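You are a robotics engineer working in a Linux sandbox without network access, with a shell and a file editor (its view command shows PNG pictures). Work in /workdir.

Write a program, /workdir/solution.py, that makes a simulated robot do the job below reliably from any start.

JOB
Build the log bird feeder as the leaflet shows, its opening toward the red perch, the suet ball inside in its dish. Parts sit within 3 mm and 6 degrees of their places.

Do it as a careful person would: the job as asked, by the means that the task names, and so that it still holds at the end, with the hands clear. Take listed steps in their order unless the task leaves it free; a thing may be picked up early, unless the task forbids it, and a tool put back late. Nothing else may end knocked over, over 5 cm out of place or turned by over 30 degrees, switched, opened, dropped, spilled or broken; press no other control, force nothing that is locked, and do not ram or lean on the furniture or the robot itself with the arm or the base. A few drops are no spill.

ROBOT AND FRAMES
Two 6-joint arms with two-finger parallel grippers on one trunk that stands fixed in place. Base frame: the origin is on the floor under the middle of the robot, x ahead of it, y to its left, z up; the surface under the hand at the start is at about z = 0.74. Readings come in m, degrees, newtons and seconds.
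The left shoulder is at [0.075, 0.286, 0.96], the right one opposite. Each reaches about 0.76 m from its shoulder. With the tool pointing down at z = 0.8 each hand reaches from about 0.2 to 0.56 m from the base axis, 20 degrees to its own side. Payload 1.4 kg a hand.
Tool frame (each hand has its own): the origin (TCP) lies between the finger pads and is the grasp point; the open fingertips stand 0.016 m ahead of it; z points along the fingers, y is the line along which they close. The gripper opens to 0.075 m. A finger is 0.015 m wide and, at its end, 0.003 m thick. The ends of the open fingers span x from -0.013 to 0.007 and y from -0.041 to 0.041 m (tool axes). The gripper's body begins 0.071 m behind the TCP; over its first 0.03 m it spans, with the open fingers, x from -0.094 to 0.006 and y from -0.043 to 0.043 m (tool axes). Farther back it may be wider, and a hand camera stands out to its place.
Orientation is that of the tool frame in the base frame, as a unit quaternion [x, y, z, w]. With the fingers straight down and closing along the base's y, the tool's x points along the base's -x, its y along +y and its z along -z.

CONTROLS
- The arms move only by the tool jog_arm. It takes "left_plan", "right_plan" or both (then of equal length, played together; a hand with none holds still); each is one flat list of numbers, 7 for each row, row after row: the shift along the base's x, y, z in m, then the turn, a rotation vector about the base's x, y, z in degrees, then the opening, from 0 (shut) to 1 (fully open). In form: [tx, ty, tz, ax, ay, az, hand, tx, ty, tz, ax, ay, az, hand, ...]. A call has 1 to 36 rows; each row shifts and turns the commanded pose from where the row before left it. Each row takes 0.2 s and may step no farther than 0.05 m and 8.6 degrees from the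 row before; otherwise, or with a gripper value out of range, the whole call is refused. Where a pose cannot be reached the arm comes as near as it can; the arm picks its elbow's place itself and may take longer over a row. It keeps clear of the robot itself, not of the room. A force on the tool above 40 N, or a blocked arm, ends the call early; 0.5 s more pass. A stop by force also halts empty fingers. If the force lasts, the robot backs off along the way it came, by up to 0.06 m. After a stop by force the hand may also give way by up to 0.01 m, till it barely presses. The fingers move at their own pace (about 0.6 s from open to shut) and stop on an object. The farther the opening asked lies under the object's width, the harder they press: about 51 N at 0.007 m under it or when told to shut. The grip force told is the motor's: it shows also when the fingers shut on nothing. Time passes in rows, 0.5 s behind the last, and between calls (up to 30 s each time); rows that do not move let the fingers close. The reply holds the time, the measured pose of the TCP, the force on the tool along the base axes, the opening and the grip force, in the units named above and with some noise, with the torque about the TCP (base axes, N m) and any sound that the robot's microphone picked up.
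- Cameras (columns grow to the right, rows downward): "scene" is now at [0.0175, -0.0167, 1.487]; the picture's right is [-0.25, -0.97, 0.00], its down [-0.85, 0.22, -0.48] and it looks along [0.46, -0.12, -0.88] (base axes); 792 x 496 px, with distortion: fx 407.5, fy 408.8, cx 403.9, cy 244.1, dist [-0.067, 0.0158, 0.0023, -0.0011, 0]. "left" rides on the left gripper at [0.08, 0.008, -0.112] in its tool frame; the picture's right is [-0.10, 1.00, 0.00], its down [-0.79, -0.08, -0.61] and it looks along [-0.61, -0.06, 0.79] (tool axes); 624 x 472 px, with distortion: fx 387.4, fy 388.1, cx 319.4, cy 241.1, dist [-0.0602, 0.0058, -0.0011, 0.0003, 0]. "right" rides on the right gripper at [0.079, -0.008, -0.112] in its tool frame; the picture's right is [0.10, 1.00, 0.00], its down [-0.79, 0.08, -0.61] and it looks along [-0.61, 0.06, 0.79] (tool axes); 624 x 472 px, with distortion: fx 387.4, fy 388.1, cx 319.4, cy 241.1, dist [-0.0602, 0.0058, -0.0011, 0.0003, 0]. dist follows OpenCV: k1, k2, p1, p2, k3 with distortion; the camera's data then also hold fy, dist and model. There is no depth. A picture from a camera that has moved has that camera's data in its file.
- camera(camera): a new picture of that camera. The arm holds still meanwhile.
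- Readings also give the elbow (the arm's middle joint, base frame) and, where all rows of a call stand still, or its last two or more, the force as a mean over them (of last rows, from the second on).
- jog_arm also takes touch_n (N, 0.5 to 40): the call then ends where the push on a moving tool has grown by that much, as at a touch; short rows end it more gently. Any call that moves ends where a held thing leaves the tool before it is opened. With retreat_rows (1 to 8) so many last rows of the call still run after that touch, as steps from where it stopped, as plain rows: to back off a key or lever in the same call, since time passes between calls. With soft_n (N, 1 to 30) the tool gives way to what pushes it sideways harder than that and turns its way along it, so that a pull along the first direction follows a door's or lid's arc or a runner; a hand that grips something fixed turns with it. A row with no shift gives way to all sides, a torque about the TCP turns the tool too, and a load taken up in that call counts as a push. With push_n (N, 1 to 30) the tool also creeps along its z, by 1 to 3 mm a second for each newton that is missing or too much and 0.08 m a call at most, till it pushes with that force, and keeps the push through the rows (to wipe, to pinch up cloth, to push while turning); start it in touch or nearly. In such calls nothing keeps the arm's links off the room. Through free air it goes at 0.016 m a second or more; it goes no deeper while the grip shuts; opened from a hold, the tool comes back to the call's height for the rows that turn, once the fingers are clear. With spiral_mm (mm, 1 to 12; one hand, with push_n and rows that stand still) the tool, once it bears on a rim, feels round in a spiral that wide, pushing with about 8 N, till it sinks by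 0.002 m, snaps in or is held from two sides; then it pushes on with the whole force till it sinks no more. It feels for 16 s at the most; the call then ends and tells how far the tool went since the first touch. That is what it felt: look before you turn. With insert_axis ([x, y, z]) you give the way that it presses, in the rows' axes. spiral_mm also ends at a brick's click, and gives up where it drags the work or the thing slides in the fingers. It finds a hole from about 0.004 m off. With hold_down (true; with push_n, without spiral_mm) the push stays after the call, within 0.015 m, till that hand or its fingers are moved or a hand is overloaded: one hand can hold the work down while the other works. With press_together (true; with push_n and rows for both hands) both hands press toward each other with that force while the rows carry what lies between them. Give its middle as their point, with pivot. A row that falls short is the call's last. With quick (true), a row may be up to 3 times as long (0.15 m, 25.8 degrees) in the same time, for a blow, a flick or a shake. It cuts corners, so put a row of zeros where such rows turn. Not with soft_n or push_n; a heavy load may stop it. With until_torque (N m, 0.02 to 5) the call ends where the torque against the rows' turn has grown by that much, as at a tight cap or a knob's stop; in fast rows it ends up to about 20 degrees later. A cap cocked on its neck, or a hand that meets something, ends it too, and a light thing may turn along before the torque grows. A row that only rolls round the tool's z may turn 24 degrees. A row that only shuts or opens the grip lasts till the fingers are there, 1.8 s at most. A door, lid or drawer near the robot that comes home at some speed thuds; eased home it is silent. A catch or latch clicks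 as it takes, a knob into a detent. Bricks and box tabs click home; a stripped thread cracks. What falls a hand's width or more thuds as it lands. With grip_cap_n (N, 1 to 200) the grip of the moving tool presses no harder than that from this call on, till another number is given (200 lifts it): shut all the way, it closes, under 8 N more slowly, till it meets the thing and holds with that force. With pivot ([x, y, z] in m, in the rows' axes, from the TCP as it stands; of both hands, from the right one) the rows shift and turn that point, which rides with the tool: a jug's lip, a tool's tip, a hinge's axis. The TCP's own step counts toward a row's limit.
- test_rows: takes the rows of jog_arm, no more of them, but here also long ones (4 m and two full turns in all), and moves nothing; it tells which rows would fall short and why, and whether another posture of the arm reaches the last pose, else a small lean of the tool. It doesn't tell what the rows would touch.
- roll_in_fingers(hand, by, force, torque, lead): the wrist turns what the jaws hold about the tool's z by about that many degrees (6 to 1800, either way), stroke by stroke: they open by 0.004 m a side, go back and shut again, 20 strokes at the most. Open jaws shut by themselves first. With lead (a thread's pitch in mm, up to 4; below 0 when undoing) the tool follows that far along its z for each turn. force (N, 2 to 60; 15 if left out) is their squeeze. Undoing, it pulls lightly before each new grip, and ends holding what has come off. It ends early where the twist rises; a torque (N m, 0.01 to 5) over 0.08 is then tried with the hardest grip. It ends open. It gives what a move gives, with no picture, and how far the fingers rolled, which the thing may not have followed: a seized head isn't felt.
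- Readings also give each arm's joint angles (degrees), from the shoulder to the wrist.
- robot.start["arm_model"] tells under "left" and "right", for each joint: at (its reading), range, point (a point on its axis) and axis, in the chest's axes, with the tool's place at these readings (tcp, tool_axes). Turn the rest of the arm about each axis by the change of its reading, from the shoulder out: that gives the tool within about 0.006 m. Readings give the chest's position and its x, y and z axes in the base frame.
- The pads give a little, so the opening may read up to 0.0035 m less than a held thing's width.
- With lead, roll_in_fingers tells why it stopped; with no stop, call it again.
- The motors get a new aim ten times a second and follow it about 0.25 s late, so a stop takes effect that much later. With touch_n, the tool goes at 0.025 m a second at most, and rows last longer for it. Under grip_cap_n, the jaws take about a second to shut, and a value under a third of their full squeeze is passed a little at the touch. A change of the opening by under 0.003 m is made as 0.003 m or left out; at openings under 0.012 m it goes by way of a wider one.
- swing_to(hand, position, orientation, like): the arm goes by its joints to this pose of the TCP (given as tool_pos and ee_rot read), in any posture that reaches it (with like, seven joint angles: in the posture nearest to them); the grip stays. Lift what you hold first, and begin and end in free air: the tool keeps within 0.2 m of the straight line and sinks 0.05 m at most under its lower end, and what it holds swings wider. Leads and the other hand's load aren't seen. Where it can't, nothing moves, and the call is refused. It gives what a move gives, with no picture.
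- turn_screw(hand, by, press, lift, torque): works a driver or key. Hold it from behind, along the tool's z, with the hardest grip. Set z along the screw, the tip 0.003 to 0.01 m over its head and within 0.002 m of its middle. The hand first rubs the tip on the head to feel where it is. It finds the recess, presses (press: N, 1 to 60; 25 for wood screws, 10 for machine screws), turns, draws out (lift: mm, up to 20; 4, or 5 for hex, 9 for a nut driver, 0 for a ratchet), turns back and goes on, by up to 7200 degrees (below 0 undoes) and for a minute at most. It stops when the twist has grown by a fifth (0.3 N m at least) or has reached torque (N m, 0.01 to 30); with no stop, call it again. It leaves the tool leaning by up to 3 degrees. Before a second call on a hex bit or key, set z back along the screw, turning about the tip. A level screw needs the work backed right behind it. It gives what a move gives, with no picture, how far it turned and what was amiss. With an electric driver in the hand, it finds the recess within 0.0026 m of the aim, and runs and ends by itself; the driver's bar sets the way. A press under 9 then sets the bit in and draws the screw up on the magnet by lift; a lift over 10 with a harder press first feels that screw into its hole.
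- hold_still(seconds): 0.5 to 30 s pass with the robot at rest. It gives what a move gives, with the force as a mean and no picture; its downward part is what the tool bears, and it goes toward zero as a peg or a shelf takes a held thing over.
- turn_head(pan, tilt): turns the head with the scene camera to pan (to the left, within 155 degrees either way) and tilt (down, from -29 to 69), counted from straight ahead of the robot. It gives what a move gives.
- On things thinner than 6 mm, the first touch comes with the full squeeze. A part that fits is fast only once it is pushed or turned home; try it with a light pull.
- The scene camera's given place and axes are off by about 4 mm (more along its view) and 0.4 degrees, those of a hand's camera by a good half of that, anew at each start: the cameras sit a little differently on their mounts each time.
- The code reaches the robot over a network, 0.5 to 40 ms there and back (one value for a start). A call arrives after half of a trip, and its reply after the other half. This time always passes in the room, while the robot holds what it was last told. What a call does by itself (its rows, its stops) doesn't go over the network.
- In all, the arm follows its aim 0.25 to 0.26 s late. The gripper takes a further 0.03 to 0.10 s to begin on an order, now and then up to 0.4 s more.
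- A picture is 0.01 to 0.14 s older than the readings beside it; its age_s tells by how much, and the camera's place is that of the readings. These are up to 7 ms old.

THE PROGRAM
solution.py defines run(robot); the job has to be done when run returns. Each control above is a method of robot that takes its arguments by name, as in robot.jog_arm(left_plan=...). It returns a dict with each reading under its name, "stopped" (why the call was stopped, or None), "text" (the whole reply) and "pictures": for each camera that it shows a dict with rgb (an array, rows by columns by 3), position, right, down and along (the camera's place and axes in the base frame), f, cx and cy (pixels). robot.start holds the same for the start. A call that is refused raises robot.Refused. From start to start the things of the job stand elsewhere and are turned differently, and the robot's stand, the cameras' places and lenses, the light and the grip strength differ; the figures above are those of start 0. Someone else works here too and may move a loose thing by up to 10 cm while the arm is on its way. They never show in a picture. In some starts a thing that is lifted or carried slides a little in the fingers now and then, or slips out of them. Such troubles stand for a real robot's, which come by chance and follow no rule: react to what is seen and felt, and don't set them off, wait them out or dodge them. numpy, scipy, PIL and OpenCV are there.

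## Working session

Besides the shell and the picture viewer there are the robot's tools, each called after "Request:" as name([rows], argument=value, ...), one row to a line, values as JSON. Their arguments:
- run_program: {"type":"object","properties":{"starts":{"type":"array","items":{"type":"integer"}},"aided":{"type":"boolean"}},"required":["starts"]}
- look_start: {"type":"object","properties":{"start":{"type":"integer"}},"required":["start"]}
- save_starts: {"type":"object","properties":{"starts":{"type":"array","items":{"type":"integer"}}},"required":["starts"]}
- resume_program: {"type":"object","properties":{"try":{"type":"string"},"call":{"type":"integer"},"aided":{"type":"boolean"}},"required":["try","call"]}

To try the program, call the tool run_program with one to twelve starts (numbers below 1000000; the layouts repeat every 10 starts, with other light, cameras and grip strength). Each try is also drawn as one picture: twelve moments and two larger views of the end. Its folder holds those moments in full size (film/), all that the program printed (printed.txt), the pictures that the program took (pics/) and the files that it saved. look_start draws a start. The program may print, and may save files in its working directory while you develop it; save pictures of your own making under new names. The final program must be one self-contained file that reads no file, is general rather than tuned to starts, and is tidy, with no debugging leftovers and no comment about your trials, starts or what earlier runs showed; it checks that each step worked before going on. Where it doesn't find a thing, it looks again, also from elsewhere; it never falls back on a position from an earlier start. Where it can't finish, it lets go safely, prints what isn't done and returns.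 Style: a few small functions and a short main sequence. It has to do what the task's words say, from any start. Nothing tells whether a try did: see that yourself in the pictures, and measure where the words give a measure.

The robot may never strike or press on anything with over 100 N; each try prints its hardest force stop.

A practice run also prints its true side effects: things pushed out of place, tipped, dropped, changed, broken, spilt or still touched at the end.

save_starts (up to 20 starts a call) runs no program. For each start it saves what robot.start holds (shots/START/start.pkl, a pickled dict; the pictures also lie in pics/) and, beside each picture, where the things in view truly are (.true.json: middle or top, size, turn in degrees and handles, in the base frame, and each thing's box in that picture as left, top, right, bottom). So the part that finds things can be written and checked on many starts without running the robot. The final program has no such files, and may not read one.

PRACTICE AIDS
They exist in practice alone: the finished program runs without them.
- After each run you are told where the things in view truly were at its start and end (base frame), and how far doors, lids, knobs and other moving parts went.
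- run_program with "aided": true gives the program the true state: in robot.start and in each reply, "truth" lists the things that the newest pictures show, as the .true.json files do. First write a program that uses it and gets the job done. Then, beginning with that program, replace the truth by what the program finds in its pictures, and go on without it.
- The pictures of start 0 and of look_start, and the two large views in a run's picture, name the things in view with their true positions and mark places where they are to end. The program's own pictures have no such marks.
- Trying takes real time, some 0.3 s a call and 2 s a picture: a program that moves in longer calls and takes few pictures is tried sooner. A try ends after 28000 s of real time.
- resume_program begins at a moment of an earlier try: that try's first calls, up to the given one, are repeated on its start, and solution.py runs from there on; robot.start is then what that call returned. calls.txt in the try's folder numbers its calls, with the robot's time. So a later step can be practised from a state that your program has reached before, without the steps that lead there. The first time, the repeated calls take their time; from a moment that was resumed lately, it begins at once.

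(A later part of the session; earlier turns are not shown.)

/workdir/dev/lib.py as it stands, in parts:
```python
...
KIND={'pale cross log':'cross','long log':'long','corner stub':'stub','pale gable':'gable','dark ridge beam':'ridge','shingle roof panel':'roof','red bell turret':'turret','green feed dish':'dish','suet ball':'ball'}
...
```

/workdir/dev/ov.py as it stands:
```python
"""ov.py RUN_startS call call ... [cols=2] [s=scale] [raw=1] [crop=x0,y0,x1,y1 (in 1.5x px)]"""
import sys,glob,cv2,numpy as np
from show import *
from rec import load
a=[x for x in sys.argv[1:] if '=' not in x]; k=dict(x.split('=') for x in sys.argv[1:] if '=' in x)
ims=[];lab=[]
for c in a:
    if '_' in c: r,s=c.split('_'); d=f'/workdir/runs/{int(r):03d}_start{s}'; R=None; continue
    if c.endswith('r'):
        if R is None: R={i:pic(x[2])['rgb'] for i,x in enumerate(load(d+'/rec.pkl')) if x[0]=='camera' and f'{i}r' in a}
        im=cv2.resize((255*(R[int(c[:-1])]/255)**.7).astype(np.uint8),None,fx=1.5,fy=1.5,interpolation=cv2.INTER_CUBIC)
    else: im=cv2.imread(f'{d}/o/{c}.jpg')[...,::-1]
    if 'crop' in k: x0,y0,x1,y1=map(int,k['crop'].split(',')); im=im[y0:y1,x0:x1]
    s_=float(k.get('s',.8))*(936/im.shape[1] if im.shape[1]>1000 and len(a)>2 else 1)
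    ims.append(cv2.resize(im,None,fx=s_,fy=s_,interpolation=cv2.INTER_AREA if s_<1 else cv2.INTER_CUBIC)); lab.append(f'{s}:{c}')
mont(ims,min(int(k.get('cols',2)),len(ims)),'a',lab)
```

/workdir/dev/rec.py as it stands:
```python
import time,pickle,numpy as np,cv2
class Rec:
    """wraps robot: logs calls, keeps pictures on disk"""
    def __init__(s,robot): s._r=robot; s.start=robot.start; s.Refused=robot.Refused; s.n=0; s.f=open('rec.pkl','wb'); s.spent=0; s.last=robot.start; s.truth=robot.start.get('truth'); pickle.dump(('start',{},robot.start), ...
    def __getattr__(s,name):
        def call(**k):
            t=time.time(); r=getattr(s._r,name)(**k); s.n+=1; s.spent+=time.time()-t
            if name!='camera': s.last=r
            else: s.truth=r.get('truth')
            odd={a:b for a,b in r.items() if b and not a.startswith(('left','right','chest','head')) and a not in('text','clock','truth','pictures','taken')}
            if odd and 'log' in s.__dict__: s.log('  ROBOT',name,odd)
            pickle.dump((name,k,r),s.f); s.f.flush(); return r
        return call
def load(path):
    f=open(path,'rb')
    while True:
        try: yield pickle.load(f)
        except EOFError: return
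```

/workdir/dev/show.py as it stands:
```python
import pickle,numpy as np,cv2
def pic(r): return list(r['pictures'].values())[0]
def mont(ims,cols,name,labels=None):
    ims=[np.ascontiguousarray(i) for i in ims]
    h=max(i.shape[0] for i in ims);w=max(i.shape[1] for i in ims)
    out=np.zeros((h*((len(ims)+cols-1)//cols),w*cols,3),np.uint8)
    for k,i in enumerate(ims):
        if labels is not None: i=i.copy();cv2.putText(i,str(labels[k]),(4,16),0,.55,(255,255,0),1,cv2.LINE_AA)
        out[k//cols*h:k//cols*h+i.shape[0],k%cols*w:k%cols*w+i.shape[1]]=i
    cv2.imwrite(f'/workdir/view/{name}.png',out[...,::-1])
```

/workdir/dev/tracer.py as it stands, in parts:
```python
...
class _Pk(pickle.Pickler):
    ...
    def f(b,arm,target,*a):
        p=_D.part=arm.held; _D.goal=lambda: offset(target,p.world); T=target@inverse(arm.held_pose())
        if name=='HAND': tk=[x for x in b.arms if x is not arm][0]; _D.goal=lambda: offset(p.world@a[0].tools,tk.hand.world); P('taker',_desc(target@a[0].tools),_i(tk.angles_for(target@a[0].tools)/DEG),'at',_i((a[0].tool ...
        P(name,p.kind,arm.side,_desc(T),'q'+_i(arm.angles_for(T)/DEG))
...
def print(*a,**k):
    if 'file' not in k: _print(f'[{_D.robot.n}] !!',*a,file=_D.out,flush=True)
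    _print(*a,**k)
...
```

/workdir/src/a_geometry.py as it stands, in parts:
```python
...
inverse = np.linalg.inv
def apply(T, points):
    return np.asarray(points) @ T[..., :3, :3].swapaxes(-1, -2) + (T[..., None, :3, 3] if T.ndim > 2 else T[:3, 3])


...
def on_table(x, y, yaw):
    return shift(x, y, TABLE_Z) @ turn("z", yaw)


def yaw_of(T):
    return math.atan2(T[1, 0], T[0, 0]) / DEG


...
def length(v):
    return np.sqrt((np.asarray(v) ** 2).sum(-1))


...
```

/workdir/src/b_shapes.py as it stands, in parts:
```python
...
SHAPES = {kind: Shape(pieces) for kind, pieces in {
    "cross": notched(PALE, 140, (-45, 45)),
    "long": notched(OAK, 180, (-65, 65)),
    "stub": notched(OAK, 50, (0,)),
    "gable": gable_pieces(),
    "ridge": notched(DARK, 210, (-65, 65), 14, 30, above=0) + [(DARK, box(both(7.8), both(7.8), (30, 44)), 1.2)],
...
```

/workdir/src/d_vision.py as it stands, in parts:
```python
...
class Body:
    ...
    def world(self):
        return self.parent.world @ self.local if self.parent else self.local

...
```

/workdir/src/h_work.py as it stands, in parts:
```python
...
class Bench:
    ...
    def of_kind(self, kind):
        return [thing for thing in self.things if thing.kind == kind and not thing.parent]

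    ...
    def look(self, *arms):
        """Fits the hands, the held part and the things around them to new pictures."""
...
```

Request:
run_program(starts=[0,3,2], aided=true)

```text
start 0: the program ran to its end; ended at 225 s after 138 calls; force stops 0; side effects: bn cross3 is still touched; picture: runs/012_start0/film.png
truly, at the start (base frame, m): pale cross log middle [0.647, -0.247, 0.756], turned -61.0 degrees; pale cross log middle [0.335, -0.08, 0.756], turned 2.0 degrees; pale cross log middle [0.389, 0.029, 0.756], turned -17.0 degrees; pale cross log middle [0.503, 0.221, 0.756], turned 2.0 degrees; long log middle [0.504, -0.393, 0.756], turned 11.0 degrees; long log middle [0.246, -0.298, 0.756], turned -100.0 degrees; long log middle [0.384, -0.454, 0.756], turned -6.0 degrees; corner stub middle [0.496, -0.58, 0.756], turned 37.0 degrees; corner stub middle [0.41, -0.555, 0.756], turned 118.0 degrees; pale gable middle [0.571, 0.071, 0.764], turned -81.0 degrees; pale gable middle [0.675, 0.045, 0.764], turned -91.0 degrees; dark ridge beam middle [0.525, -0.502, 0.762], turned 0.0 degrees; shingle roof panel middle [0.352, 0.196, 0.75], turned -78.0 degrees; shingle roof panel middle [0.554, -0.671, 0.75], turned -178.0 degrees; red bell turret middle [0.724, -0.537, 0.773], turned 122.0 degrees; green feed dish middle [0.65, -0.097, 0.75], turned -168.0 degrees
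truly, at the end (base frame, m): pale cross log middle [0.335, -0.08, 0.756], turned 2.0 degrees; pale cross log middle [0.389, 0.029, 0.756], turned -17.0 degrees; pale cross log middle [0.508, -0.138, 0.813], turned 0.0 degrees; long log middle [0.504, -0.393, 0.756], turned 11.0 degrees; long log middle [0.246, -0.298, 0.756], turned -100.0 degrees; long log middle [0.384, -0.454, 0.756], turned -6.0 degrees; corner stub middle [0.496, -0.58, 0.756], turned 37.0 degrees; corner stub middle [0.41, -0.555, 0.756], turned 118.0 degrees; pale gable middle [0.571, 0.071, 0.764], turned -81.0 degrees; pale gable middle [0.675, 0.045, 0.764], turned -91.0 degrees; dark ridge beam middle [0.525, -0.502, 0.762], turned 0.0 degrees; shingle roof panel middle [0.352, 0.196, 0.75], turned -78.0 degrees; shingle roof panel middle [0.554, -0.671, 0.75], turned -178.0 degrees; red bell turret middle [0.724, -0.537, 0.773], turned 122.0 degrees; green feed dish middle [0.506, -0.2, 0.772], turned -154.0 degrees; suet ball middle [0.508, -0.202, 0.786], turned -66.0 degrees
Trying again: the cross does not go into its seat
Not done: cross, cross, long, stub, stub, cross, cross, long, long, gable, gable, ridge, roof, roof, turret

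start 3: the program ran to its end; ended at 419 s after 279 calls; force stops 0; side effects: none; picture: runs/012_start3/film.png
truly, at the start (base frame, m): pale cross log middle [0.315, -0.173, 0.756], turned -144.0 degrees; pale cross log middle [0.503, -0.04, 0.756], turned -6.0 degrees; pale cross log middle [0.45, 0.055, 0.756], turned -14.0 degrees; pale cross log middle [0.465, 0.105, 0.756], turned 0.0 degrees; long log middle [0.317, -0.46, 0.756], turned 6.0 degrees; long log middle [0.514, -0.382, 0.756], turned 12.0 degrees; long log middle [0.691, -0.562, 0.756], turned 108.0 degrees; corner stub middle [0.404, -0.54, 0.756], turned -8.0 degrees; corner stub middle [0.541, -0.607, 0.756], turned -142.0 degrees; pale gable middle [0.601, 0.304, 0.764], turned 0.0 degrees; pale gable middle [0.637, 0.043, 0.764], turned 153.0 degrees; dark ridge beam middle [0.515, -0.5, 0.762], turned 0.0 degrees; shingle roof panel middle [0.502, 0.2, 0.75], turned 11.0 degrees; shingle roof panel middle [0.382, -0.668, 0.75], turned 149.0 degrees; red bell turret middle [0.309, -0.336, 0.773], turned 141.0 degrees; green feed dish middle [0.642, -0.221, 0.75], turned 154.0 degrees
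truly, at the end (base frame, m): pale cross log middle [0.505, -0.135, 0.789], turned -180.0 degrees; pale cross log middle [0.506, -0.267, 0.825], turned 0.0 degrees; pale cross log middle [0.506, -0.136, 0.825], turned 0.0 degrees; pale cross log middle [0.505, -0.265, 0.789], turned 0.0 degrees; long log middle [0.551, -0.201, 0.807], turned -90.0 degrees; long log middle [0.552, -0.201, 0.843], turned -90.0 degrees; long log middle [0.691, -0.562, 0.756], turned 108.0 degrees; corner stub middle [0.461, -0.136, 0.807], turned 90.0 degrees; corner stub middle [0.461, -0.266, 0.807], turned -90.0 degrees; pale gable middle [0.601, 0.304, 0.764], turned 0.0 degrees; pale gable middle [0.637, 0.043, 0.764], turned 153.0 degrees; dark ridge beam middle [0.515, -0.5, 0.762], turned 0.0 degrees; shingle roof panel middle [0.502, 0.2, 0.75], turned 11.0 degrees; shingle roof panel middle [0.382, -0.668, 0.75], turned 149.0 degrees; red bell turret middle [0.309, -0.336, 0.773], turned 141.0 degrees; green feed dish middle [0.504, -0.201, 0.772], turned 143.0 degrees
Trying again: the long is not where it was
Not done: long, gable, gable, ridge, roof, roof, turret

start 2: the program ran to its end; ended at 88 s after 49 calls; force stops 0; side effects: none; picture: runs/012_start2/film.png
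truly, at the start (base frame, m): pale cross log middle [0.362, -0.058, 0.756], turned -109.0 degrees; pale cross log middle [0.453, 0.165, 0.756], turned 8.0 degrees; pale cross log middle [0.402, 0.546, 0.756], turned -14.0 degrees; pale cross log middle [0.267, 0.232, 0.756], turned 133.0 degrees; long log middle [0.537, -0.148, 0.756], turned 1.0 degrees; long log middle [0.525, -0.186, 0.756], turned -2.0 degrees; long log middle [0.466, -0.54, 0.756], turned -171.0 degrees; corner stub middle [0.246, -0.252, 0.756], turned 153.0 degrees; corner stub middle [0.263, -0.1, 0.756], turned 90.0 degrees; pale gable middle [0.589, 0.303, 0.764], turned -96.0 degrees; pale gable middle [0.501, 0.307, 0.764], turned 124.0 degrees; dark ridge beam middle [0.543, -0.247, 0.762], turned 6.0 degrees; shingle roof panel middle [0.513, 0.434, 0.75], turned 0.0 degrees; shingle roof panel middle [0.464, -0.428, 0.75], turned -173.0 degrees; red bell turret middle [0.708, -0.268, 0.773], turned -37.0 degrees; green feed dish middle [0.622, 0.167, 0.75], turned 100.0 degrees
truly, at the end (base frame, m): pale cross log middle [0.362, -0.058, 0.756], turned -109.0 degrees; pale cross log middle [0.453, 0.165, 0.756], turned 8.0 degrees; pale cross log middle [0.402, 0.546, 0.756], turned -14.0 degrees; pale cross log middle [0.267, 0.232, 0.756], turned 133.0 degrees; long log middle [0.537, -0.148, 0.756], turned 1.0 degrees; long log middle [0.525, -0.186, 0.756], turned -2.0 degrees; long log middle [0.466, -0.54, 0.756], turned -171.0 degrees; corner stub middle [0.246, -0.252, 0.756], turned 153.0 degrees; corner stub middle [0.263, -0.1, 0.756], turned 90.0 degrees; pale gable middle [0.589, 0.303, 0.764], turned -96.0 degrees; pale gable middle [0.501, 0.307, 0.764], turned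 124.0 degrees; shingle roof panel middle [0.513, 0.434, 0.75], turned 0.0 degrees; shingle roof panel middle [0.464, -0.428, 0.75], turned -173.0 degrees; red bell turret middle [0.708, -0.268, 0.773], turned -37.0 degrees; green feed dish middle [0.503, 0.001, 0.772], turned 122.0 degrees; suet ball middle [0.664, -0.026, 0.76], turned 31.0 degrees
Trying again: the ball is not where it was
Not done: ball, cross, cross, long, stub, stub, cross, cross, long, long, gable, gable, ridge, roof, roof, turret
```

```bash
cd /workdir; tail -n +34 runs/012_start0/out.txt | head -34; tail -7 runs/012_start2/out.txt; grep -v "  look" runs/012_start3/out.txt | grep -v "survey True 19 gone \[\] new \[\]"; tail -6 runs/012_start3/out.txt
```

```text
[61 112s] PICK ball right (256 -6 769) tilt1 lean0 c0.4 at(1 0 21) w40 o58 mis0 q(60 39 102 35 0 7)
[63 118s]   look r sup0.58 d(-2.2 1.5 4.1 0.6 -0.2 0.4) part0.60/46 err(-7.5 1.6 -41.1 1.2 -0.0 -1.3) F(0 -1 3) 0.1
[65 120s]   look r sup0.57 d(-0.3 -0.2 0.0 0.1 0.1 0.2) part0.55/45 err(-0.8 0.1 -46.1 0.3 0.2 0.1) F(-0 0 2) 0.1
[67 122s]   look r sup0.56 d(-0.5 -0.8 -1.0 -0.0 0.4 0.2) part0.42/51 err(0.2 -0.8 -0.1 -0.1 0.4 0.0) F(-0 0 1) 0.1
[68 123s]   shut 41.1 4.7 F(-1 -1 2)
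[70 126s]   look r sup0.57 d(0.3 0.9 0.5 -0.2 -0.2 -0.2) part0.42/52 pinch(1.6 -0.1 -2.6 0.0 0.2 -0.0) err(-1.4 0.1 2.5 -0.0 0.2 0.0) F(-0 1 -2) 0.1
[70 126s] DOWN ball right (253 -12 767) tilt1 lean0 q(60 37 104 34 1 7)
[72 129s]   look r sup0.60 d(0.1 -0.6 -1.4 -0.1 0.1 0.1) part0.41/52 pinch(1.6 -0.1 -2.6 0.0 0.2 -0.0) err(-0.2 -1.7 16.1 0.0 0.2 -0.1) F(-0 -0 2) 0.1
[77 136s] survey True 19 gone [] new []
[77 136s] PICK ball right (253 -11 769) tilt1 lean-0 c0.4 at(1 0 21) w40 o58 mis0 q(60 37 104 34 1 7)
[79 141s]   look r sup0.58 d(-0.6 0.6 0.9 0.1 -0.1 -0.2) part0.54/45 err(-3.0 2.8 -43.5 -0.1 -0.3 -1.3) F(-0 0 1) 0.1
[81 144s]   look r sup0.56 d(0.0 -1.6 -0.6 -0.2 0.2 0.3) part0.44/51 err(1.4 -0.9 -0.5 -0.3 0.5 0.1) F(0 -0 1) 0.1
[82 146s]   shut 41.1 4.9 F(-2 -1 2)
[84 149s]   look r sup0.60 d(0.3 1.4 0.3 -0.3 -0.3 -0.2) part0.42/52 pinch(2.1 -0.0 -2.4 0.0 0.2 0.0) err(-0.7 0.0 1.9 -0.0 0.3 -0.0) F(0 1 -2) 0.1
[84 149s] SEAT ball right (515 -201 800) tilt1 lean0 q(10 54 67 56 -1 -36)
[86 154s]   look r sup0.54 d(1.7 -0.7 -1.0 -0.1 0.1 0.2) part0.25/51 pinch(1.7 0.1 -0.5 -0.0 -0.0 -0.0) err(-2.3 -1.5 23.4 0.1 0.0 -0.1) F(-0 1 2) 0.2
[88 156s]   look r sup0.54 d(-0.1 -0.0 0.2 -0.1 0.1 0.1) part0.21/52 pinch(1.8 0.1 -0.6 -0.0 0.0 -0.0) err(1.1 0.7 12.6 -0.0 -0.2 -0.3) F(0 0 2) 0.2
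[90 159s]   look r sup0.52 d(0.3 0.5 0.1 -0.0 0.1 0.1) part0.19/52 pinch(1.8 0.1 -0.6 0.0 -0.0 -0.0) err(-1.4 -0.7 11.1 -0.1 0.2 -0.1) F(-1 -1 1) 0.2
[92 161s]   look r sup0.55 d(-0.2 -0.2 0.2 -0.1 0.0 0.0) part0.20/52 pinch(1.8 0.1 -0.6 -0.0 -0.0 0.0) err(-0.2 0.3 12.1 -0.0 0.3 -0.3) F(0 0 1) 0.2
[94 163s]   look r sup0.52 d(-1.4 -1.3 0.1 -0.1 0.0 0.3) part0.23/52 pinch(1.9 0.1 -0.9 0.0 -0.0 0.0) err(1.2 -0.2 -0.9 -0.1 -0.2 -0.3) F(-1 -1 2) 0.2
[97 167s]   look r sup0.51 d(0.2 0.1 1.7 -0.1 0.1 0.0) part0.30/44 err(3.0 0.5 -9.9 0.0 0.0 0.0) F(1 0 -2) 0.2
[97 167s] === STEP cross
[99 171s] survey True 19 gone [] new []
[99 171s] PICK cross left (483 224 765) tilt42 lean0 c0.8 at(-25 -0 18) w18 o37 mis0 q(-13 32 130 -25 8 12)
[101 176s]   look l sup0.71 d(-0.6 -3.4 2.5 -0.3 0.1 0.1) part0.79/94 err(-25.7 0.1 -31.5 -0.2 0.6 0.5) F(-1 0 3) 0.1
[103 178s]   look l sup0.61 d(-0.3 0.0 -0.4 0.1 -0.2 0.0) part0.62/63 err(-0.3 0.3 -0.7 -0.3 -0.0 -0.1) F(1 -0 3) 0.1
[104 180s]   shut 17.4 51.1 F(0 -0 1)
[106 183s]   look l sup0.65 d(1.0 -0.2 0.5 -0.1 0.3 0.2) part0.57/77 pinch(0.9 -1.2 -1.0 0.4 0.2 -0.2) err(-1.2 1.2 0.2 -0.4 -0.2 0.2) T(10 3 1) F(-0 0 -3) 0.1
[106 183s] SEAT cross left (485 -134 799) tilt42 lean0 q(-52 67 48 34 29 44)
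[108 189s]   look l sup0.57 d(3.5 -1.7 0.1 0.3 0.1 0.3) part0.53/53 pinch(-0.2 -0.7 -0.5 -0.2 0.5 -0.8) err(-0.4 -0.5 28.2 0.2 0.4 0.5) T(7 1 0) F(-1 0 2) 0.2
[110 193s]   look l sup0.54 d(-0.2 -0.2 0.4 -0.0 -0.0 0.0) part0.54/57 pinch(-0.0 -0.8 -0.6 -0.1 0.4 -0.7) err(-0.1 -0.3 17.7 -0.2 -0.3 -0.2) T(7 2 1) F(-0 1 1) 0.2
[112 197s]   look l sup0.52 d(-1.2 -0.7 -0.7 0.2 0.1 -0.0) part0.59/63 pinch(0.1 -1.0 -0.7 0.2 0.4 -0.5) err(0.5 -0.7 4.4 -0.0 -0.2 -0.3) T(6 0 0) F(-5 4 8) 0.2
[115 203s]   look l sup0.57 d(1.2 0.2 1.0 -0.1 0.0 0.1) part0.55/54 pinch(-0.1 -0.7 -0.5 -0.2 0.6 -0.8) err(0.1 1.8 26.9 0.5 0.5 0.5) T(7 1 1) F(-0 -1 1) 0.2
[117 207s]   look l sup0.54 d(-0.3 0.6 0.9 -0.1 0.0 0.0) part0.54/56 pinch(-0.1 -0.8 -0.5 -0.1 0.4 -0.7) err(0.6 0.2 17.8 -0.1 -0.2 -0.1) T(6 1 1) F(-3 4 1) 0.2
[42 77s] PICK ball right (657 -28 767) tilt42 lean0 c0.7 at(-0 -0 20) w40 o55 mis0 q(25 72 47 15 2 -0)
[45 85s]   look r sup0.54 d(4.3 4.2 2.1 0.1 0.2 0.5) part0.32/43 err(-25.2 10.6 -29.3 0.2 0.6 0.7) F(-0 1 2) 0.2
[47 87s]   look r sup0.37 d(0.7 0.2 0.3 -0.2 0.0 0.2) part0.34/44 err(-30.3 2.6 -32.6 0.1 0.0 0.7) F(-1 -0 2) 0.2
[49 90s]   look r sup0.36 d(-1.1 0.0 -0.6 -0.5 0.5 0.1) part0.10/39 err(0.6 -0.1 0.3 -0.5 0.6 0.3) F(-5 -1 1) 0.2
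[49] !! Trying again: the ball is not where it was
[49] !! Not done: ball, cross, cross, long, stub, stub, cross, cross, long, long, gable, gable, ridge, roof, roof, turret
[49 90s] END robot 76s cpu 12s
[3 12s] survey True 19 gone [] new 19
[19 42s] === STEP dish
[20 44s] PICK dish right (633 -214 768) tilt19 lean0 c1.3 at(2 1 20) w54 o75 mis0 q(9 74 35 48 -0 2)
[37 66s]   shut 52.8 9.5 F(0 -0 4)
[39 68s] SEAT dish right (491 -192 790) tilt21 lean-0 q(14 38 98 21 -7 -14)
[50 85s] === STEP ball
[52 89s] PICK ball right (640 -327 769) tilt27 lean0 c0.6 at(-0 0 21) w40 o57 mis0 q(-1 67 48 36 -10 -19)
[59 100s]   shut 41.0 6.9 F(4 1 2)
[61 103s] SEAT ball right (501 -193 804) tilt28 lean-0 q(11 35 102 17 13 32)
[70 116s] === STEP cross
[72 121s] PICK cross right (314 -165 766) tilt6 lean-0 c1.0 at(0 -0 18) w18 o34 mis0 q(29 24 128 19 0 7)
[77 129s]   shut 17.3 59.6 F(1 0 6)
[79 132s] SEAT cross right (503 -128 800) tilt6 lean-0 q(20 56 60 55 -2 -20)
[88 147s] === STEP cross
[90 152s] PICK cross right (451 114 769) tilt32 lean-0 c0.6 at(-8 -0 21) w18 o35 mis0 q(51 63 56 36 -24 -47)
[98 164s]   shut 17.0 58.7 F(-3 -2 2)
[100 168s] SEAT cross right (493 -257 803) tilt33 lean1 q(6 26 119 -2 -4 -6)
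[122 207s] === STEP long
[124 211s] PICK long right (287 -454 769) tilt7 lean-0 c0.7 at(31 -0 21) w18 o41 mis0 q(-28 30 120 33 -6 35)
[131 222s]   shut 17.3 58.7 F(-3 2 3)
[133 225s] SEAT long right (547 -163 820) tilt8 lean-0 q(8 54 63 58 7 -98)
[146 254s] === STEP stub
[148 258s] PICK stub right (401 -530 763) tilt3 lean0 c0.4 at(-0 -1 15) w50 o71 mis0 q(-41 48 86 44 1 -57)
[155 268s]   shut 49.0 59.0 F(2 -3 4)
[157 271s] SEAT stub right (459 -127 813) tilt4 lean0 q(20 55 63 62 1 -21)
[168 293s] === STEP stub
[170 297s] PICK stub right (539 -596 768) tilt21 lean-0 c0.8 at(0 1 20) w50 o75 mis0 q(-32 67 46 42 -9 -18)
[177 307s]   shut 49.0 58.9 F(0 0 5)
[179 310s] SEAT stub right (458 -257 817) tilt21 lean0 q(6 25 112 17 -3 -5)
[190 330s] === STEP cross
[192 334s] PICK cross right (432 67 771) tilt24 lean0 c0.6 at(14 -0 23) w18 o39 mis0 q(48 57 65 42 -21 -59)
[198 345s]   shut 17.3 59.5 F(-2 -2 2)
[200 349s] SEAT cross right (487 -127 839) tilt24 lean0 q(24 32 95 26 -10 -22)
[209 366s] === STEP cross
[211 370s] PICK cross right (484 -29 771) tilt24 lean0 c0.6 at(14 -0 23) w18 o39 mis0 q(35 49 81 27 -16 -39)
[216 381s]   shut 17.0 58.8 F(-4 -2 2)
[218 384s] SEAT cross right (488 -257 840) tilt24 lean0 q(6 26 105 21 -4 -6)
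[233 411s] === STEP long
[235 415s] PICK long right (479 -379 766) tilt1 lean-0 c0.7 at(-34 0 19) w18 o36 mis0 q(-9 51 80 45 -1 22)
[240 423s]   shut 17.3 59.1 F(-6 2 2)
[242 427s] SEAT long right (547 -159 853) tilt2 lean-0 q(12 54 53 69 -3 -102)
[271 503s] === STEP long
[273 508s] PICK long right (668 -492 765) tilt58 lean0 c2.5 at(-57 -0 20) w18 o42 mis0 q(-8 81 33 26 -51 -47)
[279] !! Trying again: the long is not where it was
[279] !! Not done: long, gable, gable, ridge, roof, roof, turret
[279 518s] END robot 477s cpu 41s
[275 513s]   look r sup0.48 d(-0.5 -0.7 -2.5 0.9 -0.1 0.1) part0.46/76 err(-34.6 -3.5 -32.2 -0.2 0.5 -0.7) F(-1 1 1) 0.2
[277 515s]   look r sup0.53 d(0.5 -0.9 -0.2 0.4 -0.2 -0.0) part0.50/76 err(-35.5 -3.3 -24.9 0.6 -0.3 0.0) F(-7 1 2) 0.1
[279 518s]   look r sup0.35 d(-0.4 -0.1 0.1 -0.2 -0.2 -0.1) part0.22/33 err(-0.4 0.1 0.7 -0.2 -0.1 0.1) F(2 1 1) 0.2
[279] !! Trying again: the long is not where it was
[279] !! Not done: long, gable, gable, ridge, roof, roof, turret
[279 518s] END robot 477s cpu 41s
```

```bash
cd /workdir; sed -n 22,33p runs/012_start0/out.txt; tail -12 runs/012_start0/out.txt; awk '/^\[100 /,/^\[122 /' runs/012_start3/out.txt;  awk '/^\[242 /,/^\[271 /' runs/012_start3/out.txt; cd dev; python ov.py 12_0 110 112 12_2 47 49 12_3 277 279
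```

```text
[41 73s] === STEP ball
[43 77s] survey True 19 gone [] new []
[43 78s] PICK ball right (642 -422 768) tilt29 lean0 c0.5 at(-0 -0 20) w40 o54 mis0 q(-12 64 57 27 -1 5)
[45 83s]   look r sup0.55 d(0.2 1.4 -0.7 -0.2 0.5 -0.0) part0.33/52 err(-26.9 3.1 -39.5 0.9 -0.1 1.6) F(0 1 2) 0.1
[47 85s]   look r sup0.55 d(-1.3 -1.3 -0.1 -0.0 -0.0 0.0) part0.35/51 err(-22.5 -1.3 -39.6 0.1 -0.0 0.4) F(0 0 3) 0.1
[49 88s]   look r sup0.47 d(-0.6 -0.5 0.9 0.3 0.1 0.1) part0.21/57 err(-2.3 -1.2 1.5 0.3 0.0 0.0) F(-1 -0 2) 0.1
[51 90s]   look r sup0.47 d(-0.4 1.3 -0.0 -0.2 0.1 -0.1) part0.18/57 err(-0.5 0.1 0.7 -0.3 0.1 -0.2) F(-0 0 3) 0.1
[52 92s]   shut 41.1 5.5 F(2 0 1)
[54 95s]   look r sup0.51 d(1.2 -0.7 1.5 -0.5 0.3 0.1) part0.18/56 pinch(-1.4 0.2 -2.0 -0.0 0.1 -0.0) err(0.9 -0.2 2.7 0.0 0.0 0.0) F(0 1 -3) 0.1
[54 95s] DOWN ball right (252 -17 765) tilt29 lean-0 q(54 23 132 3 23 54)
[56 104s]   look r sup0.36 d(0.1 4.2 -1.9 0.1 -1.4 -0.5) part0.21/57 pinch(-1.4 -0.1 -2.1 -0.0 -0.1 -0.0) err(-6.4 0.8 16.8 1.3 -1.5 0.3) F(1 1 2) 0.2
[61 112s] survey True 19 gone [] new []
[119 210s]   look l sup0.52 d(-0.2 -1.0 -1.0 -0.0 -0.1 0.0) part0.57/63 pinch(0.1 -1.0 -0.5 0.2 0.8 -0.4) err(1.2 -0.4 4.9 0.1 -0.5 -0.2) T(7 0 -0) F(0 -3 10) 0.2
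[122 217s]   look l sup0.58 d(0.6 0.2 0.8 -0.0 -0.1 -0.0) part0.54/50 pinch(-0.2 -0.6 -0.2 -0.2 1.0 -0.8) err(1.4 0.3 30.2 0.3 0.0 0.6) T(7 1 0) F(0 1 2) 0.2
[124 220s]   look l sup0.53 d(0.1 -0.5 -0.1 0.2 0.1 0.1) part0.54/56 pinch(-0.3 -0.8 -0.5 -0.1 0.5 -0.6) err(-0.2 -0.5 18.6 -0.1 -0.4 -0.3) T(7 1 1) F(-0 0 2) 0.2
[126 223s]   look l sup0.52 d(-1.1 -0.6 -1.0 0.1 -0.0 0.0) part0.52/47 pinch(-0.6 -0.5 -0.6 -0.5 -0.0 -0.8) err(1.0 0.8 4.8 0.1 -1.2 0.3) T(8 2 1) F(-7 6 8) 0.2
[129 229s]   look l sup0.57 d(0.7 0.3 1.3 0.0 -0.0 0.0) part0.52/54 pinch(-0.3 -0.7 -0.4 -0.1 0.8 -0.7) err(-0.5 0.4 27.3 -0.2 0.6 -0.4) T(7 1 0) F(-0 1 1) 0.2
[131 233s]   look l sup0.54 d(-0.1 -0.2 0.1 -0.0 -0.0 -0.1) part0.49/60 pinch(-0.2 -0.8 -0.7 0.0 0.3 -0.6) err(1.4 -1.6 18.3 -0.2 -0.4 0.0) T(7 0 1) F(1 0 1) 0.2
[133 236s]   look l sup0.56 d(0.6 -0.4 -0.2 -0.0 -0.0 0.1) part0.54/61 pinch(-0.1 -0.9 -0.7 0.2 0.5 -0.5) err(-1.2 0.7 17.5 0.2 0.3 -0.3) T(7 2 0) F(-1 0 2) 0.2
[135 239s]   look l sup0.53 d(-0.6 -0.2 0.3 0.0 -0.1 -0.0) part0.50/59 pinch(-0.4 -0.7 -0.8 -0.0 -0.1 -0.7) err(0.8 -0.2 18.6 -0.1 -0.8 0.3) T(6 2 1) F(0 0 1) 0.2
[137 243s]   look l sup0.55 d(-0.7 -0.5 -1.2 -0.1 -0.2 0.0) part0.56/57 pinch(-0.5 -0.8 -0.6 -0.1 -0.1 -0.6) err(1.0 0.2 4.7 0.5 -1.0 0.5) T(8 1 1) F(-2 -3 9) 0.2
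[138] !! Trying again: the cross does not go into its seat
[138] !! Not done: cross, cross, long, stub, stub, cross, cross, long, long, gable, gable, ridge, roof, roof, turret
[138 246s] END robot 224s cpu 20s
[100 168s]   look r sup0.62 d(0.1 -0.4 3.3 0.2 -0.2 0.1) part0.45/88 pinch(2.3 0.1 -0.9 0.3 2.0 -0.8) err(-3.0 -0.2 0.6 -0.3 -1.7 0.8) T(7 10 -1) F(1 1 -2) 0.1
[100 168s] SEAT cross right (493 -257 803) tilt33 lean1 q(6 26 119 -2 -4 -6)
[102 175s]   look r sup0.50 d(3.3 0.3 -1.1 0.3 0.3 -0.2) part0.29/87 pinch(1.1 0.5 0.8 0.3 -1.4 0.5) err(-1.9 3.5 28.4 0.7 -2.5 -0.9) T(10 8 -2) F(-1 -1 1) 0.2
[104 178s]   look r sup0.53 d(0.1 0.6 -0.7 0.2 0.0 -0.0) part0.55/81 pinch(7.9 0.7 -2.1 0.1 -1.2 0.7) err(-8.4 -0.4 17.2 0.0 0.2 -0.2) T(2 8 -4) F(0 1 2) 0.2
[106 181s]   look r sup0.52 d(-1.0 -0.1 -0.4 0.1 -0.1 0.1) part0.53/83 pinch(7.8 0.7 -1.7 0.1 -1.3 0.9) err(1.8 0.1 18.8 0.2 -0.4 -0.3) T(3 9 -3) F(-1 1 2) 0.2
[108 184s]   look r sup0.52 d(-0.5 -0.3 0.6 0.1 -0.1 -0.1) part0.56/81 pinch(8.0 0.7 -2.1 0.2 -1.2 0.7) err(0.1 -0.8 18.2 -0.5 0.2 0.2) T(3 8 -3) F(-1 1 1) 0.2
[110 188s]   look r sup0.51 d(-0.7 0.2 -1.8 0.0 -0.4 -0.1) part0.50/97 pinch(7.8 0.9 -2.4 -0.1 -0.5 0.9) err(0.7 1.0 5.1 0.4 -0.1 0.0) T(3 9 -3) F(-7 -0 13) 0.2
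[113 194s]   look r sup0.54 d(1.2 -1.8 1.2 0.1 0.2 0.1) part0.54/82 pinch(7.6 0.8 -1.9 0.1 -0.7 1.1) err(-0.7 -1.9 27.7 -0.2 -0.1 -0.6) T(3 9 -3) F(-3 -1 0) 0.2
[115 197s]   look r sup0.53 d(-0.2 0.5 0.2 0.1 -0.1 -0.1) part0.55/81 pinch(7.5 0.8 -1.8 0.1 -0.6 1.2) err(-0.6 1.1 18.0 0.2 0.0 0.1) T(2 9 -3) F(-1 1 1) 0.2
[117 200s]   look r sup0.53 d(-0.9 0.2 0.0 0.0 -0.2 -0.0) part0.55/82 pinch(7.8 0.8 -2.1 0.1 -0.6 1.0) err(1.1 -0.1 18.5 -0.2 -0.0 0.1) T(3 9 -3) F(-0 0 3) 0.2
[119 203s]   look r sup0.52 d(-0.6 0.4 -0.3 0.1 -0.2 -0.2) part0.53/81 pinch(7.7 0.7 -2.1 0.3 -0.7 1.0) err(4.4 0.6 1.6 -0.3 -1.3 0.1) T(3 9 -2) F(-0 0 2) 0.2
[122 207s]   look r sup0.57 d(0.8 0.1 2.9 -0.0 -0.0 -0.1) part0.72/71 err(-0.3 0.1 -0.1 -0.3 0.2 0.3) T(-3 8 -0) F(0 1 -3) 0.2
[242 427s]   look r sup0.48 d(-0.5 -1.5 3.3 0.2 -0.0 -0.1) part0.61/89 pinch(1.1 -0.1 -1.0 -0.0 0.5 0.1) err(0.2 0.1 0.7 0.0 -0.3 -0.1) T(-2 8 -1) F(2 -0 -3) 0.2
[242 427s] SEAT long right (547 -159 853) tilt2 lean-0 q(12 54 53 69 -3 -102)
[244 439s]   look r sup0.58 d(4.0 -3.4 -1.6 -0.5 0.5 -0.1) part0.66/88 pinch(1.8 0.1 -0.4 -0.1 1.2 -0.2) err(-4.9 -4.0 28.4 0.1 0.3 0.4) T(-4 10 -1) F(8 2 0) 0.3
[246 444s]   look r sup0.57 d(0.3 -0.0 0.1 0.0 -0.1 -0.0) part0.69/85 pinch(1.2 -0.1 -0.8 -0.0 -0.4 0.0) err(1.4 -0.2 19.6 -0.1 -1.5 -0.3) T(-4 9 1) F(8 2 0) 0.3
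[248 448s]   look r sup0.57 d(-0.3 0.6 -0.6 -0.0 -0.2 -0.1) part0.68/92 pinch(1.3 -0.1 -0.8 0.1 -0.1 -0.1) err(-0.5 1.0 18.3 0.1 0.1 -0.1) T(-4 8 0) F(8 2 -0) 0.3
[250 453s]   look r sup0.57 d(-0.6 2.3 -1.0 -0.3 -0.1 -0.0) part0.70/80 pinch(1.3 -0.2 -1.0 -0.0 -0.4 0.1) err(1.4 0.7 3.8 0.3 -0.5 0.3) T(-3 9 1) F(6 2 3) 0.3
[253 461s]   look r sup0.57 d(0.0 -2.7 1.4 0.2 -0.1 -0.1) part0.67/87 pinch(1.3 0.1 -0.3 -0.1 0.2 -0.1) err(1.0 -3.6 27.9 -0.4 0.2 0.7) T(-4 9 -0) F(8 2 1) 0.4
[255 465s]   look r sup0.58 d(-1.3 0.5 -1.6 -0.1 -0.1 0.1) part0.69/89 pinch(1.2 -0.1 -0.7 -0.0 -0.3 -0.0) err(-0.1 1.2 23.1 0.3 -0.5 -0.1) T(-5 9 1) F(3 1 0) 0.3
[257 470s]   look r sup0.57 d(0.5 -0.3 1.2 0.0 -0.1 -0.2) part0.70/83 pinch(1.2 -0.1 -0.9 -0.1 -0.5 0.0) err(0.6 -0.4 15.1 -0.3 -0.2 0.3) T(-5 8 0) F(5 1 -1) 0.3
[259 475s]   look r sup0.57 d(-0.4 2.3 -1.2 -0.4 -0.1 0.0) part0.70/82 pinch(1.2 -0.2 -1.0 -0.0 -0.6 0.1) err(1.8 1.2 3.7 0.1 -0.5 0.2) T(-4 9 1) F(4 2 2) 0.3
[262 483s]   look r sup0.58 d(0.1 -2.8 1.7 0.3 -0.1 -0.1) part0.65/87 pinch(1.1 0.0 -0.4 -0.1 -0.1 -0.1) err(-0.8 -3.6 27.5 -0.5 0.3 0.0) T(-4 9 -1) F(9 1 -1) 0.3
[264 488s]   look r sup0.57 d(-0.4 1.5 -0.9 -0.2 -0.1 0.1) part0.68/91 pinch(1.2 -0.0 -0.5 0.0 -0.0 -0.2) err(1.6 0.3 19.4 0.2 -0.1 -0.1) T(-5 8 -1) F(9 2 0) 0.4
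[266 492s]   look r sup0.58 d(-0.1 0.0 -0.6 -0.1 -0.1 -0.1) part0.68/85 pinch(1.2 -0.2 -1.1 -0.0 -0.6 0.1) err(0.1 0.5 18.7 -0.0 -0.6 0.1) T(-4 9 1) F(8 3 -1) 0.3
[268 497s]   look r sup0.56 d(-1.0 2.3 -0.8 -0.3 -0.3 -0.1) part0.63/81 pinch(1.1 -0.1 -1.0 -0.1 -0.7 0.1) err(0.4 1.2 1.4 0.4 -0.0 0.1) T(-4 9 0) F(7 2 2) 0.3
[271 503s]   look r sup0.58 d(-0.6 -1.9 0.5 -0.3 0.1 0.2) part0.77/115 err(0.2 0.7 0.3 -0.8 -0.3 0.1) T(-4 9 0) F(-9 -2 -2) 0.4
```

View /workdir/view/a.png

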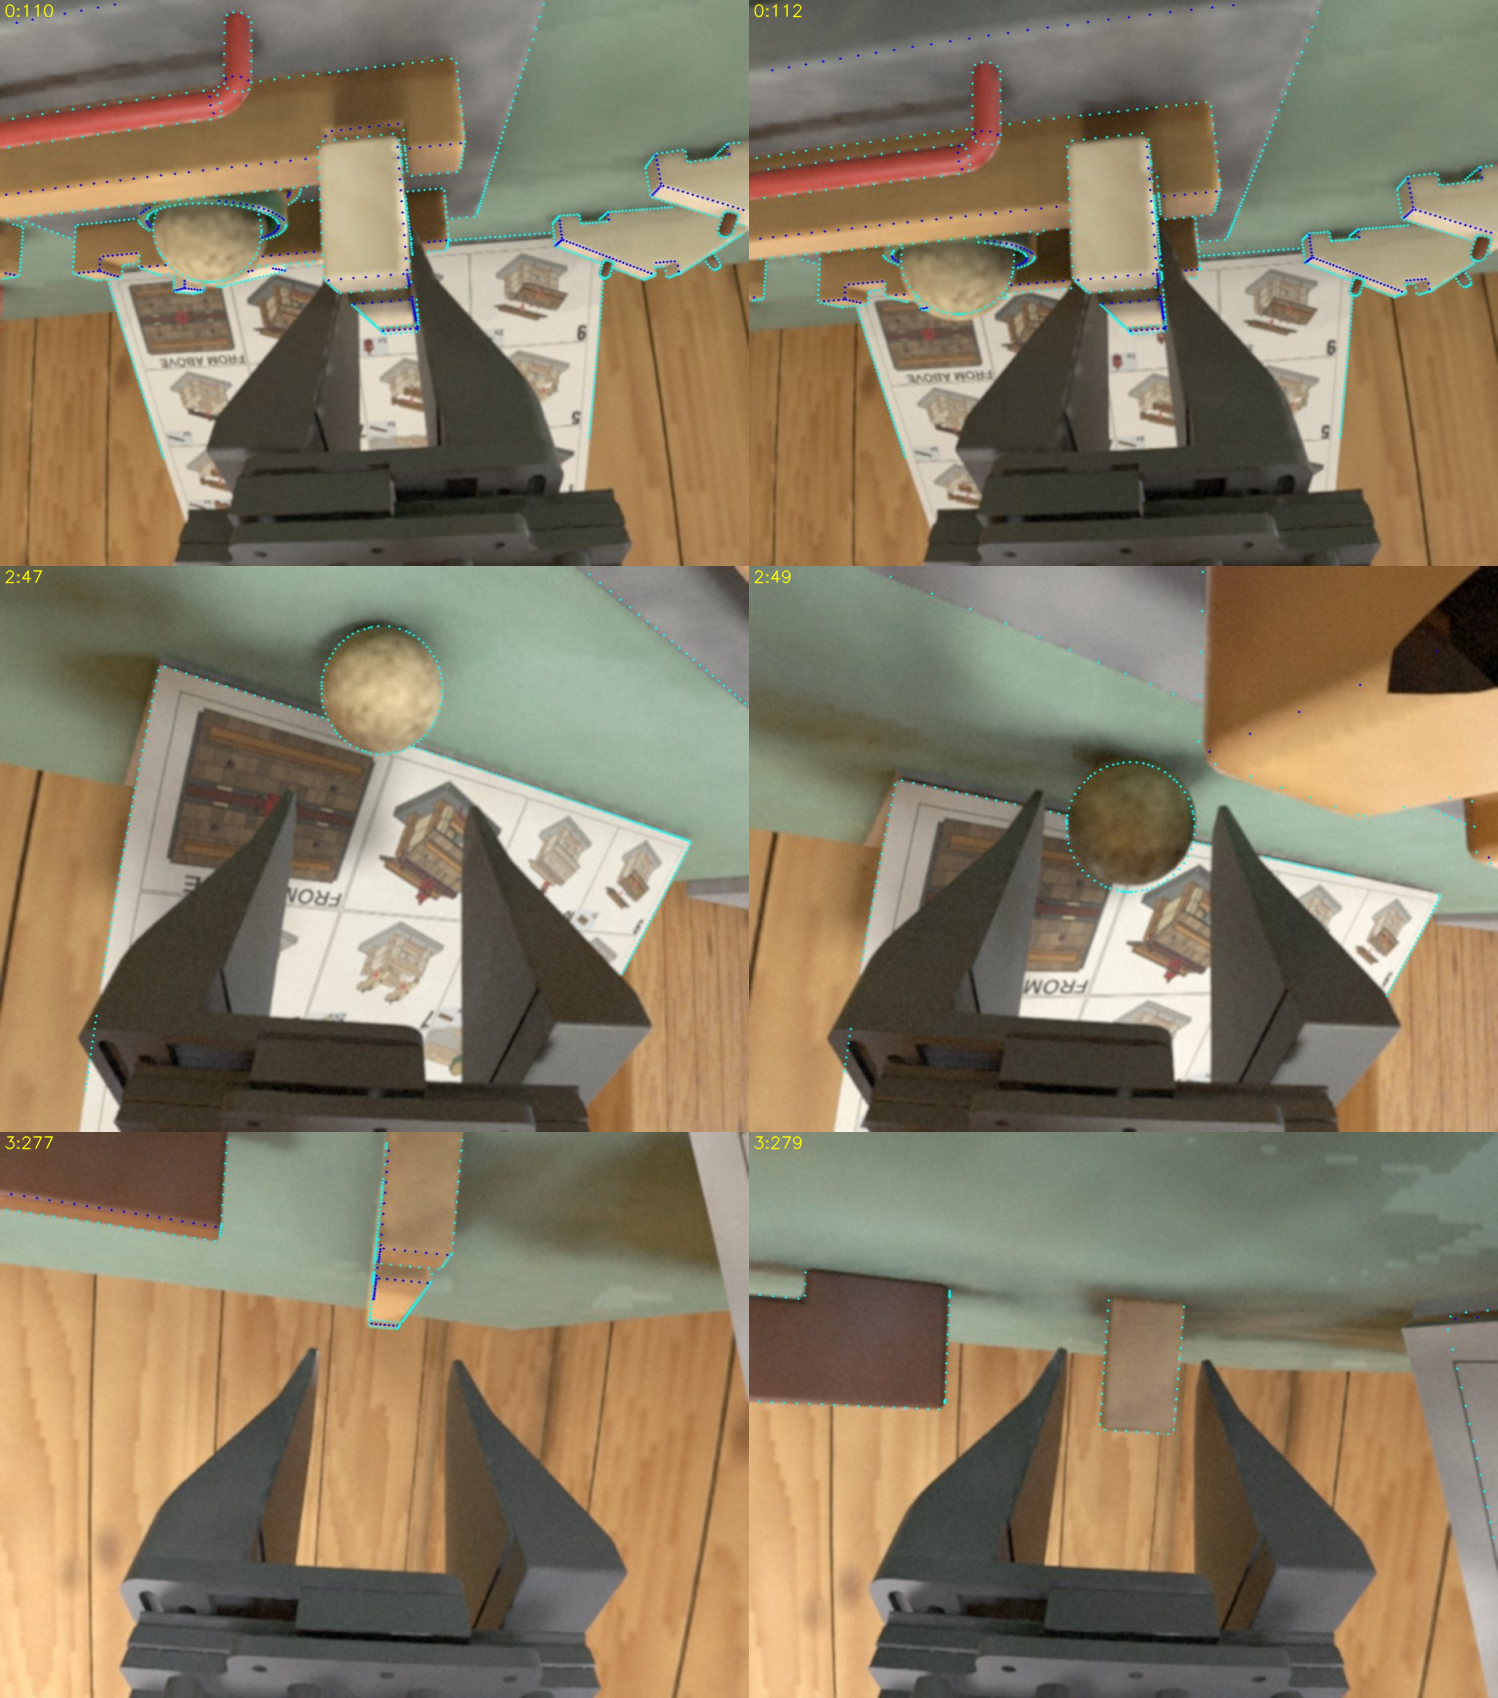

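```bash
cd /workdir/dev; cat > replay.py <<'E'
from lib import *
from rec import load
import os
KIND['feeder base']='base'
class Fake:
    Refused=RuntimeError
    def __init__(s,R): s.R=R; s.n=0; s.start=R[0][2]
    def camera(s,camera):
        s.n+=1; assert s.R[s.n][0]=='camera' and s.R[s.n][1]['camera']==camera,(s.n,s.R[s.n][:2],camera); return s.R[s.n][2]
class Run:
    def __init__(s,name):
        r,st=name.split('_'); s.d=f'/workdir/runs/{int(r):03d}_start{st}'; s.R=list(load(s.d+'/rec.pkl')); s.robot=Fake(s.R)
        s.states=sorted(int(f[:-4]) for f in os.listdir(s.d+'/st'))
        s.base=next((t['centre'] for x in s.R for t in x[2].get('truth') or [] if t['name']=='feeder base'),None)
    def state(s,n):
        robot=s.robot; robot.n=n
        class Up(pickle.Unpickler):
            def persistent_load(_,i): return robot if i=='robot' else None if i=='none' else globals()[i[6:]] if i.startswith('class:') else SHAPES[i]
        b=Up(open(f'{s.d}/st/{n}.pkl','rb')).load(); b.outlines=[]; return b
    def cams(s,n):
        c=[]
        while n+1<len(s.R) and s.R[n+1][0]=='camera' and (not c or n not in s.states): n+=1; c.append(s.R[n][1]['camera'])
        return c
    def truth(s,n,body):
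        tr=[t for t in s.R[n][2].get('truth') or [] if KIND.get(t['name'])==body.kind]
        c=apply(body.world,body.shape.middle)
        t=min(tr,key=lambda t:length(t['centre']-c),default=None)
        return t if t and length(t['centre']-c)<.04 else None
E
cat > t.py <<'E'
from replay import *
for name in ('12_0','12_3'):
    r=Run(name); print(r.base,[t for x in r.R for t in x[2].get('truth') or [] if t['name']=='feeder base'][-1])
    for n in r.states:
        c=r.cams(n)
        if c not in (['left'],['right']): continue
        b=r.state(n); arm=[a for a in b.arms if a.side==c[0]][0]; base=b.of_kind('base')[0]
        if not arm.held or length((arm.held.world-base.world)[:2,3])>.1: continue
        b.look(arm); t=r.truth(n+1,arm.held)
        if not t: continue
        est=apply(inverse(base.world)@arm.held.world,arm.held.shape.middle); tru=apply(inverse(on_table(*r.base[:2],-90)),t['centre'])
        e=(est-tru)*1e3; Rc=(inverse(base.world)@arm.camera.world)[:3,:3]
        print(n+1,arm.held.kind,'house',e.round(1),'cam',(e@Rc).round(1),'baseyaw %.1f'%yaw_of(base.world),(base.world[:2,3]-r.base[:2])*1e3)
E
python t.py
```

```text
Traceback (most recent call last):
  File "/workdir/dev/t.py", line 3, in <module>
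    r=Run(name); print(r.base,[t for x in r.R for t in x[2].get('truth') or [] if t['name']=='feeder base'][-1])
                              ~~~~~~~~~~~~~~~~~~~~~~~~~~~~~~~~~~~~~~~~~~~~~~~~~~~~~~~~~~~~~~~~~~~~~~~~~~~~~^^^^
IndexError: list index out of range
```

```bash
cd /workdir/dev; cat > t.py <<'E'
from replay import *
r=Run('12_3')
for n in (100,102,122,271): print(n,[(t['name'][-9:],t['centre']) for t in r.R[n][2]['truth']])
print(r.R[271][2]['truth'][0])
L=pickle.load(open('layouts.pkl','rb')); print(type(L)); 
E
python t.py; grep -l "feeder base" /workdir/shots/*/pics/*.json /workdir/runs/*/*.txt /workdir/start0/pics/* | head
```

```text
100 [('cross log', [0.505, -0.135, 0.789]), ('cross log', [0.503, -0.04, 0.756]), ('cross log', [0.45, 0.055, 0.756]), ('cross log', [0.466, 0.107, 0.798]), ('long log', [0.317, -0.46, 0.756]), ('long log', [0.514, -0.382, 0.756]), ('long log', [0.691, -0.562, 0.756]), ('rner stub', [0.404, -0.54, 0.756]), ('rner stub', [0.541, -0.607, 0.756]), ('ale gable', [0.601, 0.304, 0.764]), ('ale gable', [0.637, 0.043, 0.764]), ('idge beam', [0.515, -0.5, 0.762]), ('oof panel', [0.502, 0.2, 0.75]), ('oof panel', [0.382, -0.668, 0.75]), ('ll turret', [0.309, -0.336, 0.773]), ('feed dish', [0.504, -0.201, 0.772])]
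102 [('cross log', [0.505, -0.135, 0.789]), ('cross log', [0.503, -0.04, 0.756]), ('cross log', [0.45, 0.055, 0.756]), ('cross log', [0.489, -0.262, 0.819]), ('long log', [0.317, -0.46, 0.756]), ('long log', [0.514, -0.382, 0.756]), ('long log', [0.691, -0.562, 0.756]), ('rner stub', [0.404, -0.54, 0.756]), ('rner stub', [0.541, -0.607, 0.756]), ('ale gable', [0.601, 0.304, 0.764]), ('ale gable', [0.637, 0.043, 0.764]), ('idge beam', [0.515, -0.5, 0.762]), ('oof panel', [0.502, 0.2, 0.75]), ('oof panel', [0.382, -0.668, 0.75]), ('ll turret', [0.309, -0.336, 0.773]), ('feed dish', [0.504, -0.201, 0.772])]
122 [('cross log', [0.505, -0.135, 0.789]), ('cross log', [0.503, -0.04, 0.756]), ('cross log', [0.45, 0.055, 0.756]), ('cross log', [0.505, -0.265, 0.789]), ('long log', [0.317, -0.46, 0.756]), ('long log', [0.514, -0.382, 0.756]), ('long log', [0.691, -0.562, 0.756]), ('rner stub', [0.404, -0.54, 0.756]), ('rner stub', [0.541, -0.607, 0.756]), ('ale gable', [0.601, 0.304, 0.764]), ('ale gable', [0.637, 0.043, 0.764]), ('idge beam', [0.515, -0.5, 0.762]), ('oof panel', [0.502, 0.2, 0.75]), ('oof panel', [0.382, -0.668, 0.75]), ('ll turret', [0.309, -0.336, 0.773]), ('feed dish', [0.504, -0.201, 0.772])]
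271 [('cross log', [0.505, -0.135, 0.789]), ('cross log', [0.506, -0.267, 0.825]), ('cross log', [0.506, -0.136, 0.825]), ('cross log', [0.505, -0.265, 0.789]), ('long log', [0.551, -0.201, 0.807]), ('long log', [0.552, -0.201, 0.843]), ('long log', [0.691, -0.562, 0.756]), ('rner stub', [0.461, -0.136, 0.807]), ('rner stub', [0.461, -0.266, 0.807]), ('ale gable', [0.601, 0.304, 0.764]), ('ale gable', [0.637, 0.043, 0.764]), ('idge beam', [0.515, -0.5, 0.762]), ('oof panel', [0.502, 0.2, 0.75]), ('oof panel', [0.382, -0.668, 0.75]), ('ll turret', [0.309, -0.336, 0.773]), ('feed dish', [0.504, -0.201, 0.772])]
{'name': 'pale cross log', 'centre': [0.505, -0.135, 0.789], 'size': [0.14, 0.018, 0.032], 'yaw': -180.0, 'tilt': 0, 'foot_top_z': [0.773, 0.805]}
<class 'dict'>
```

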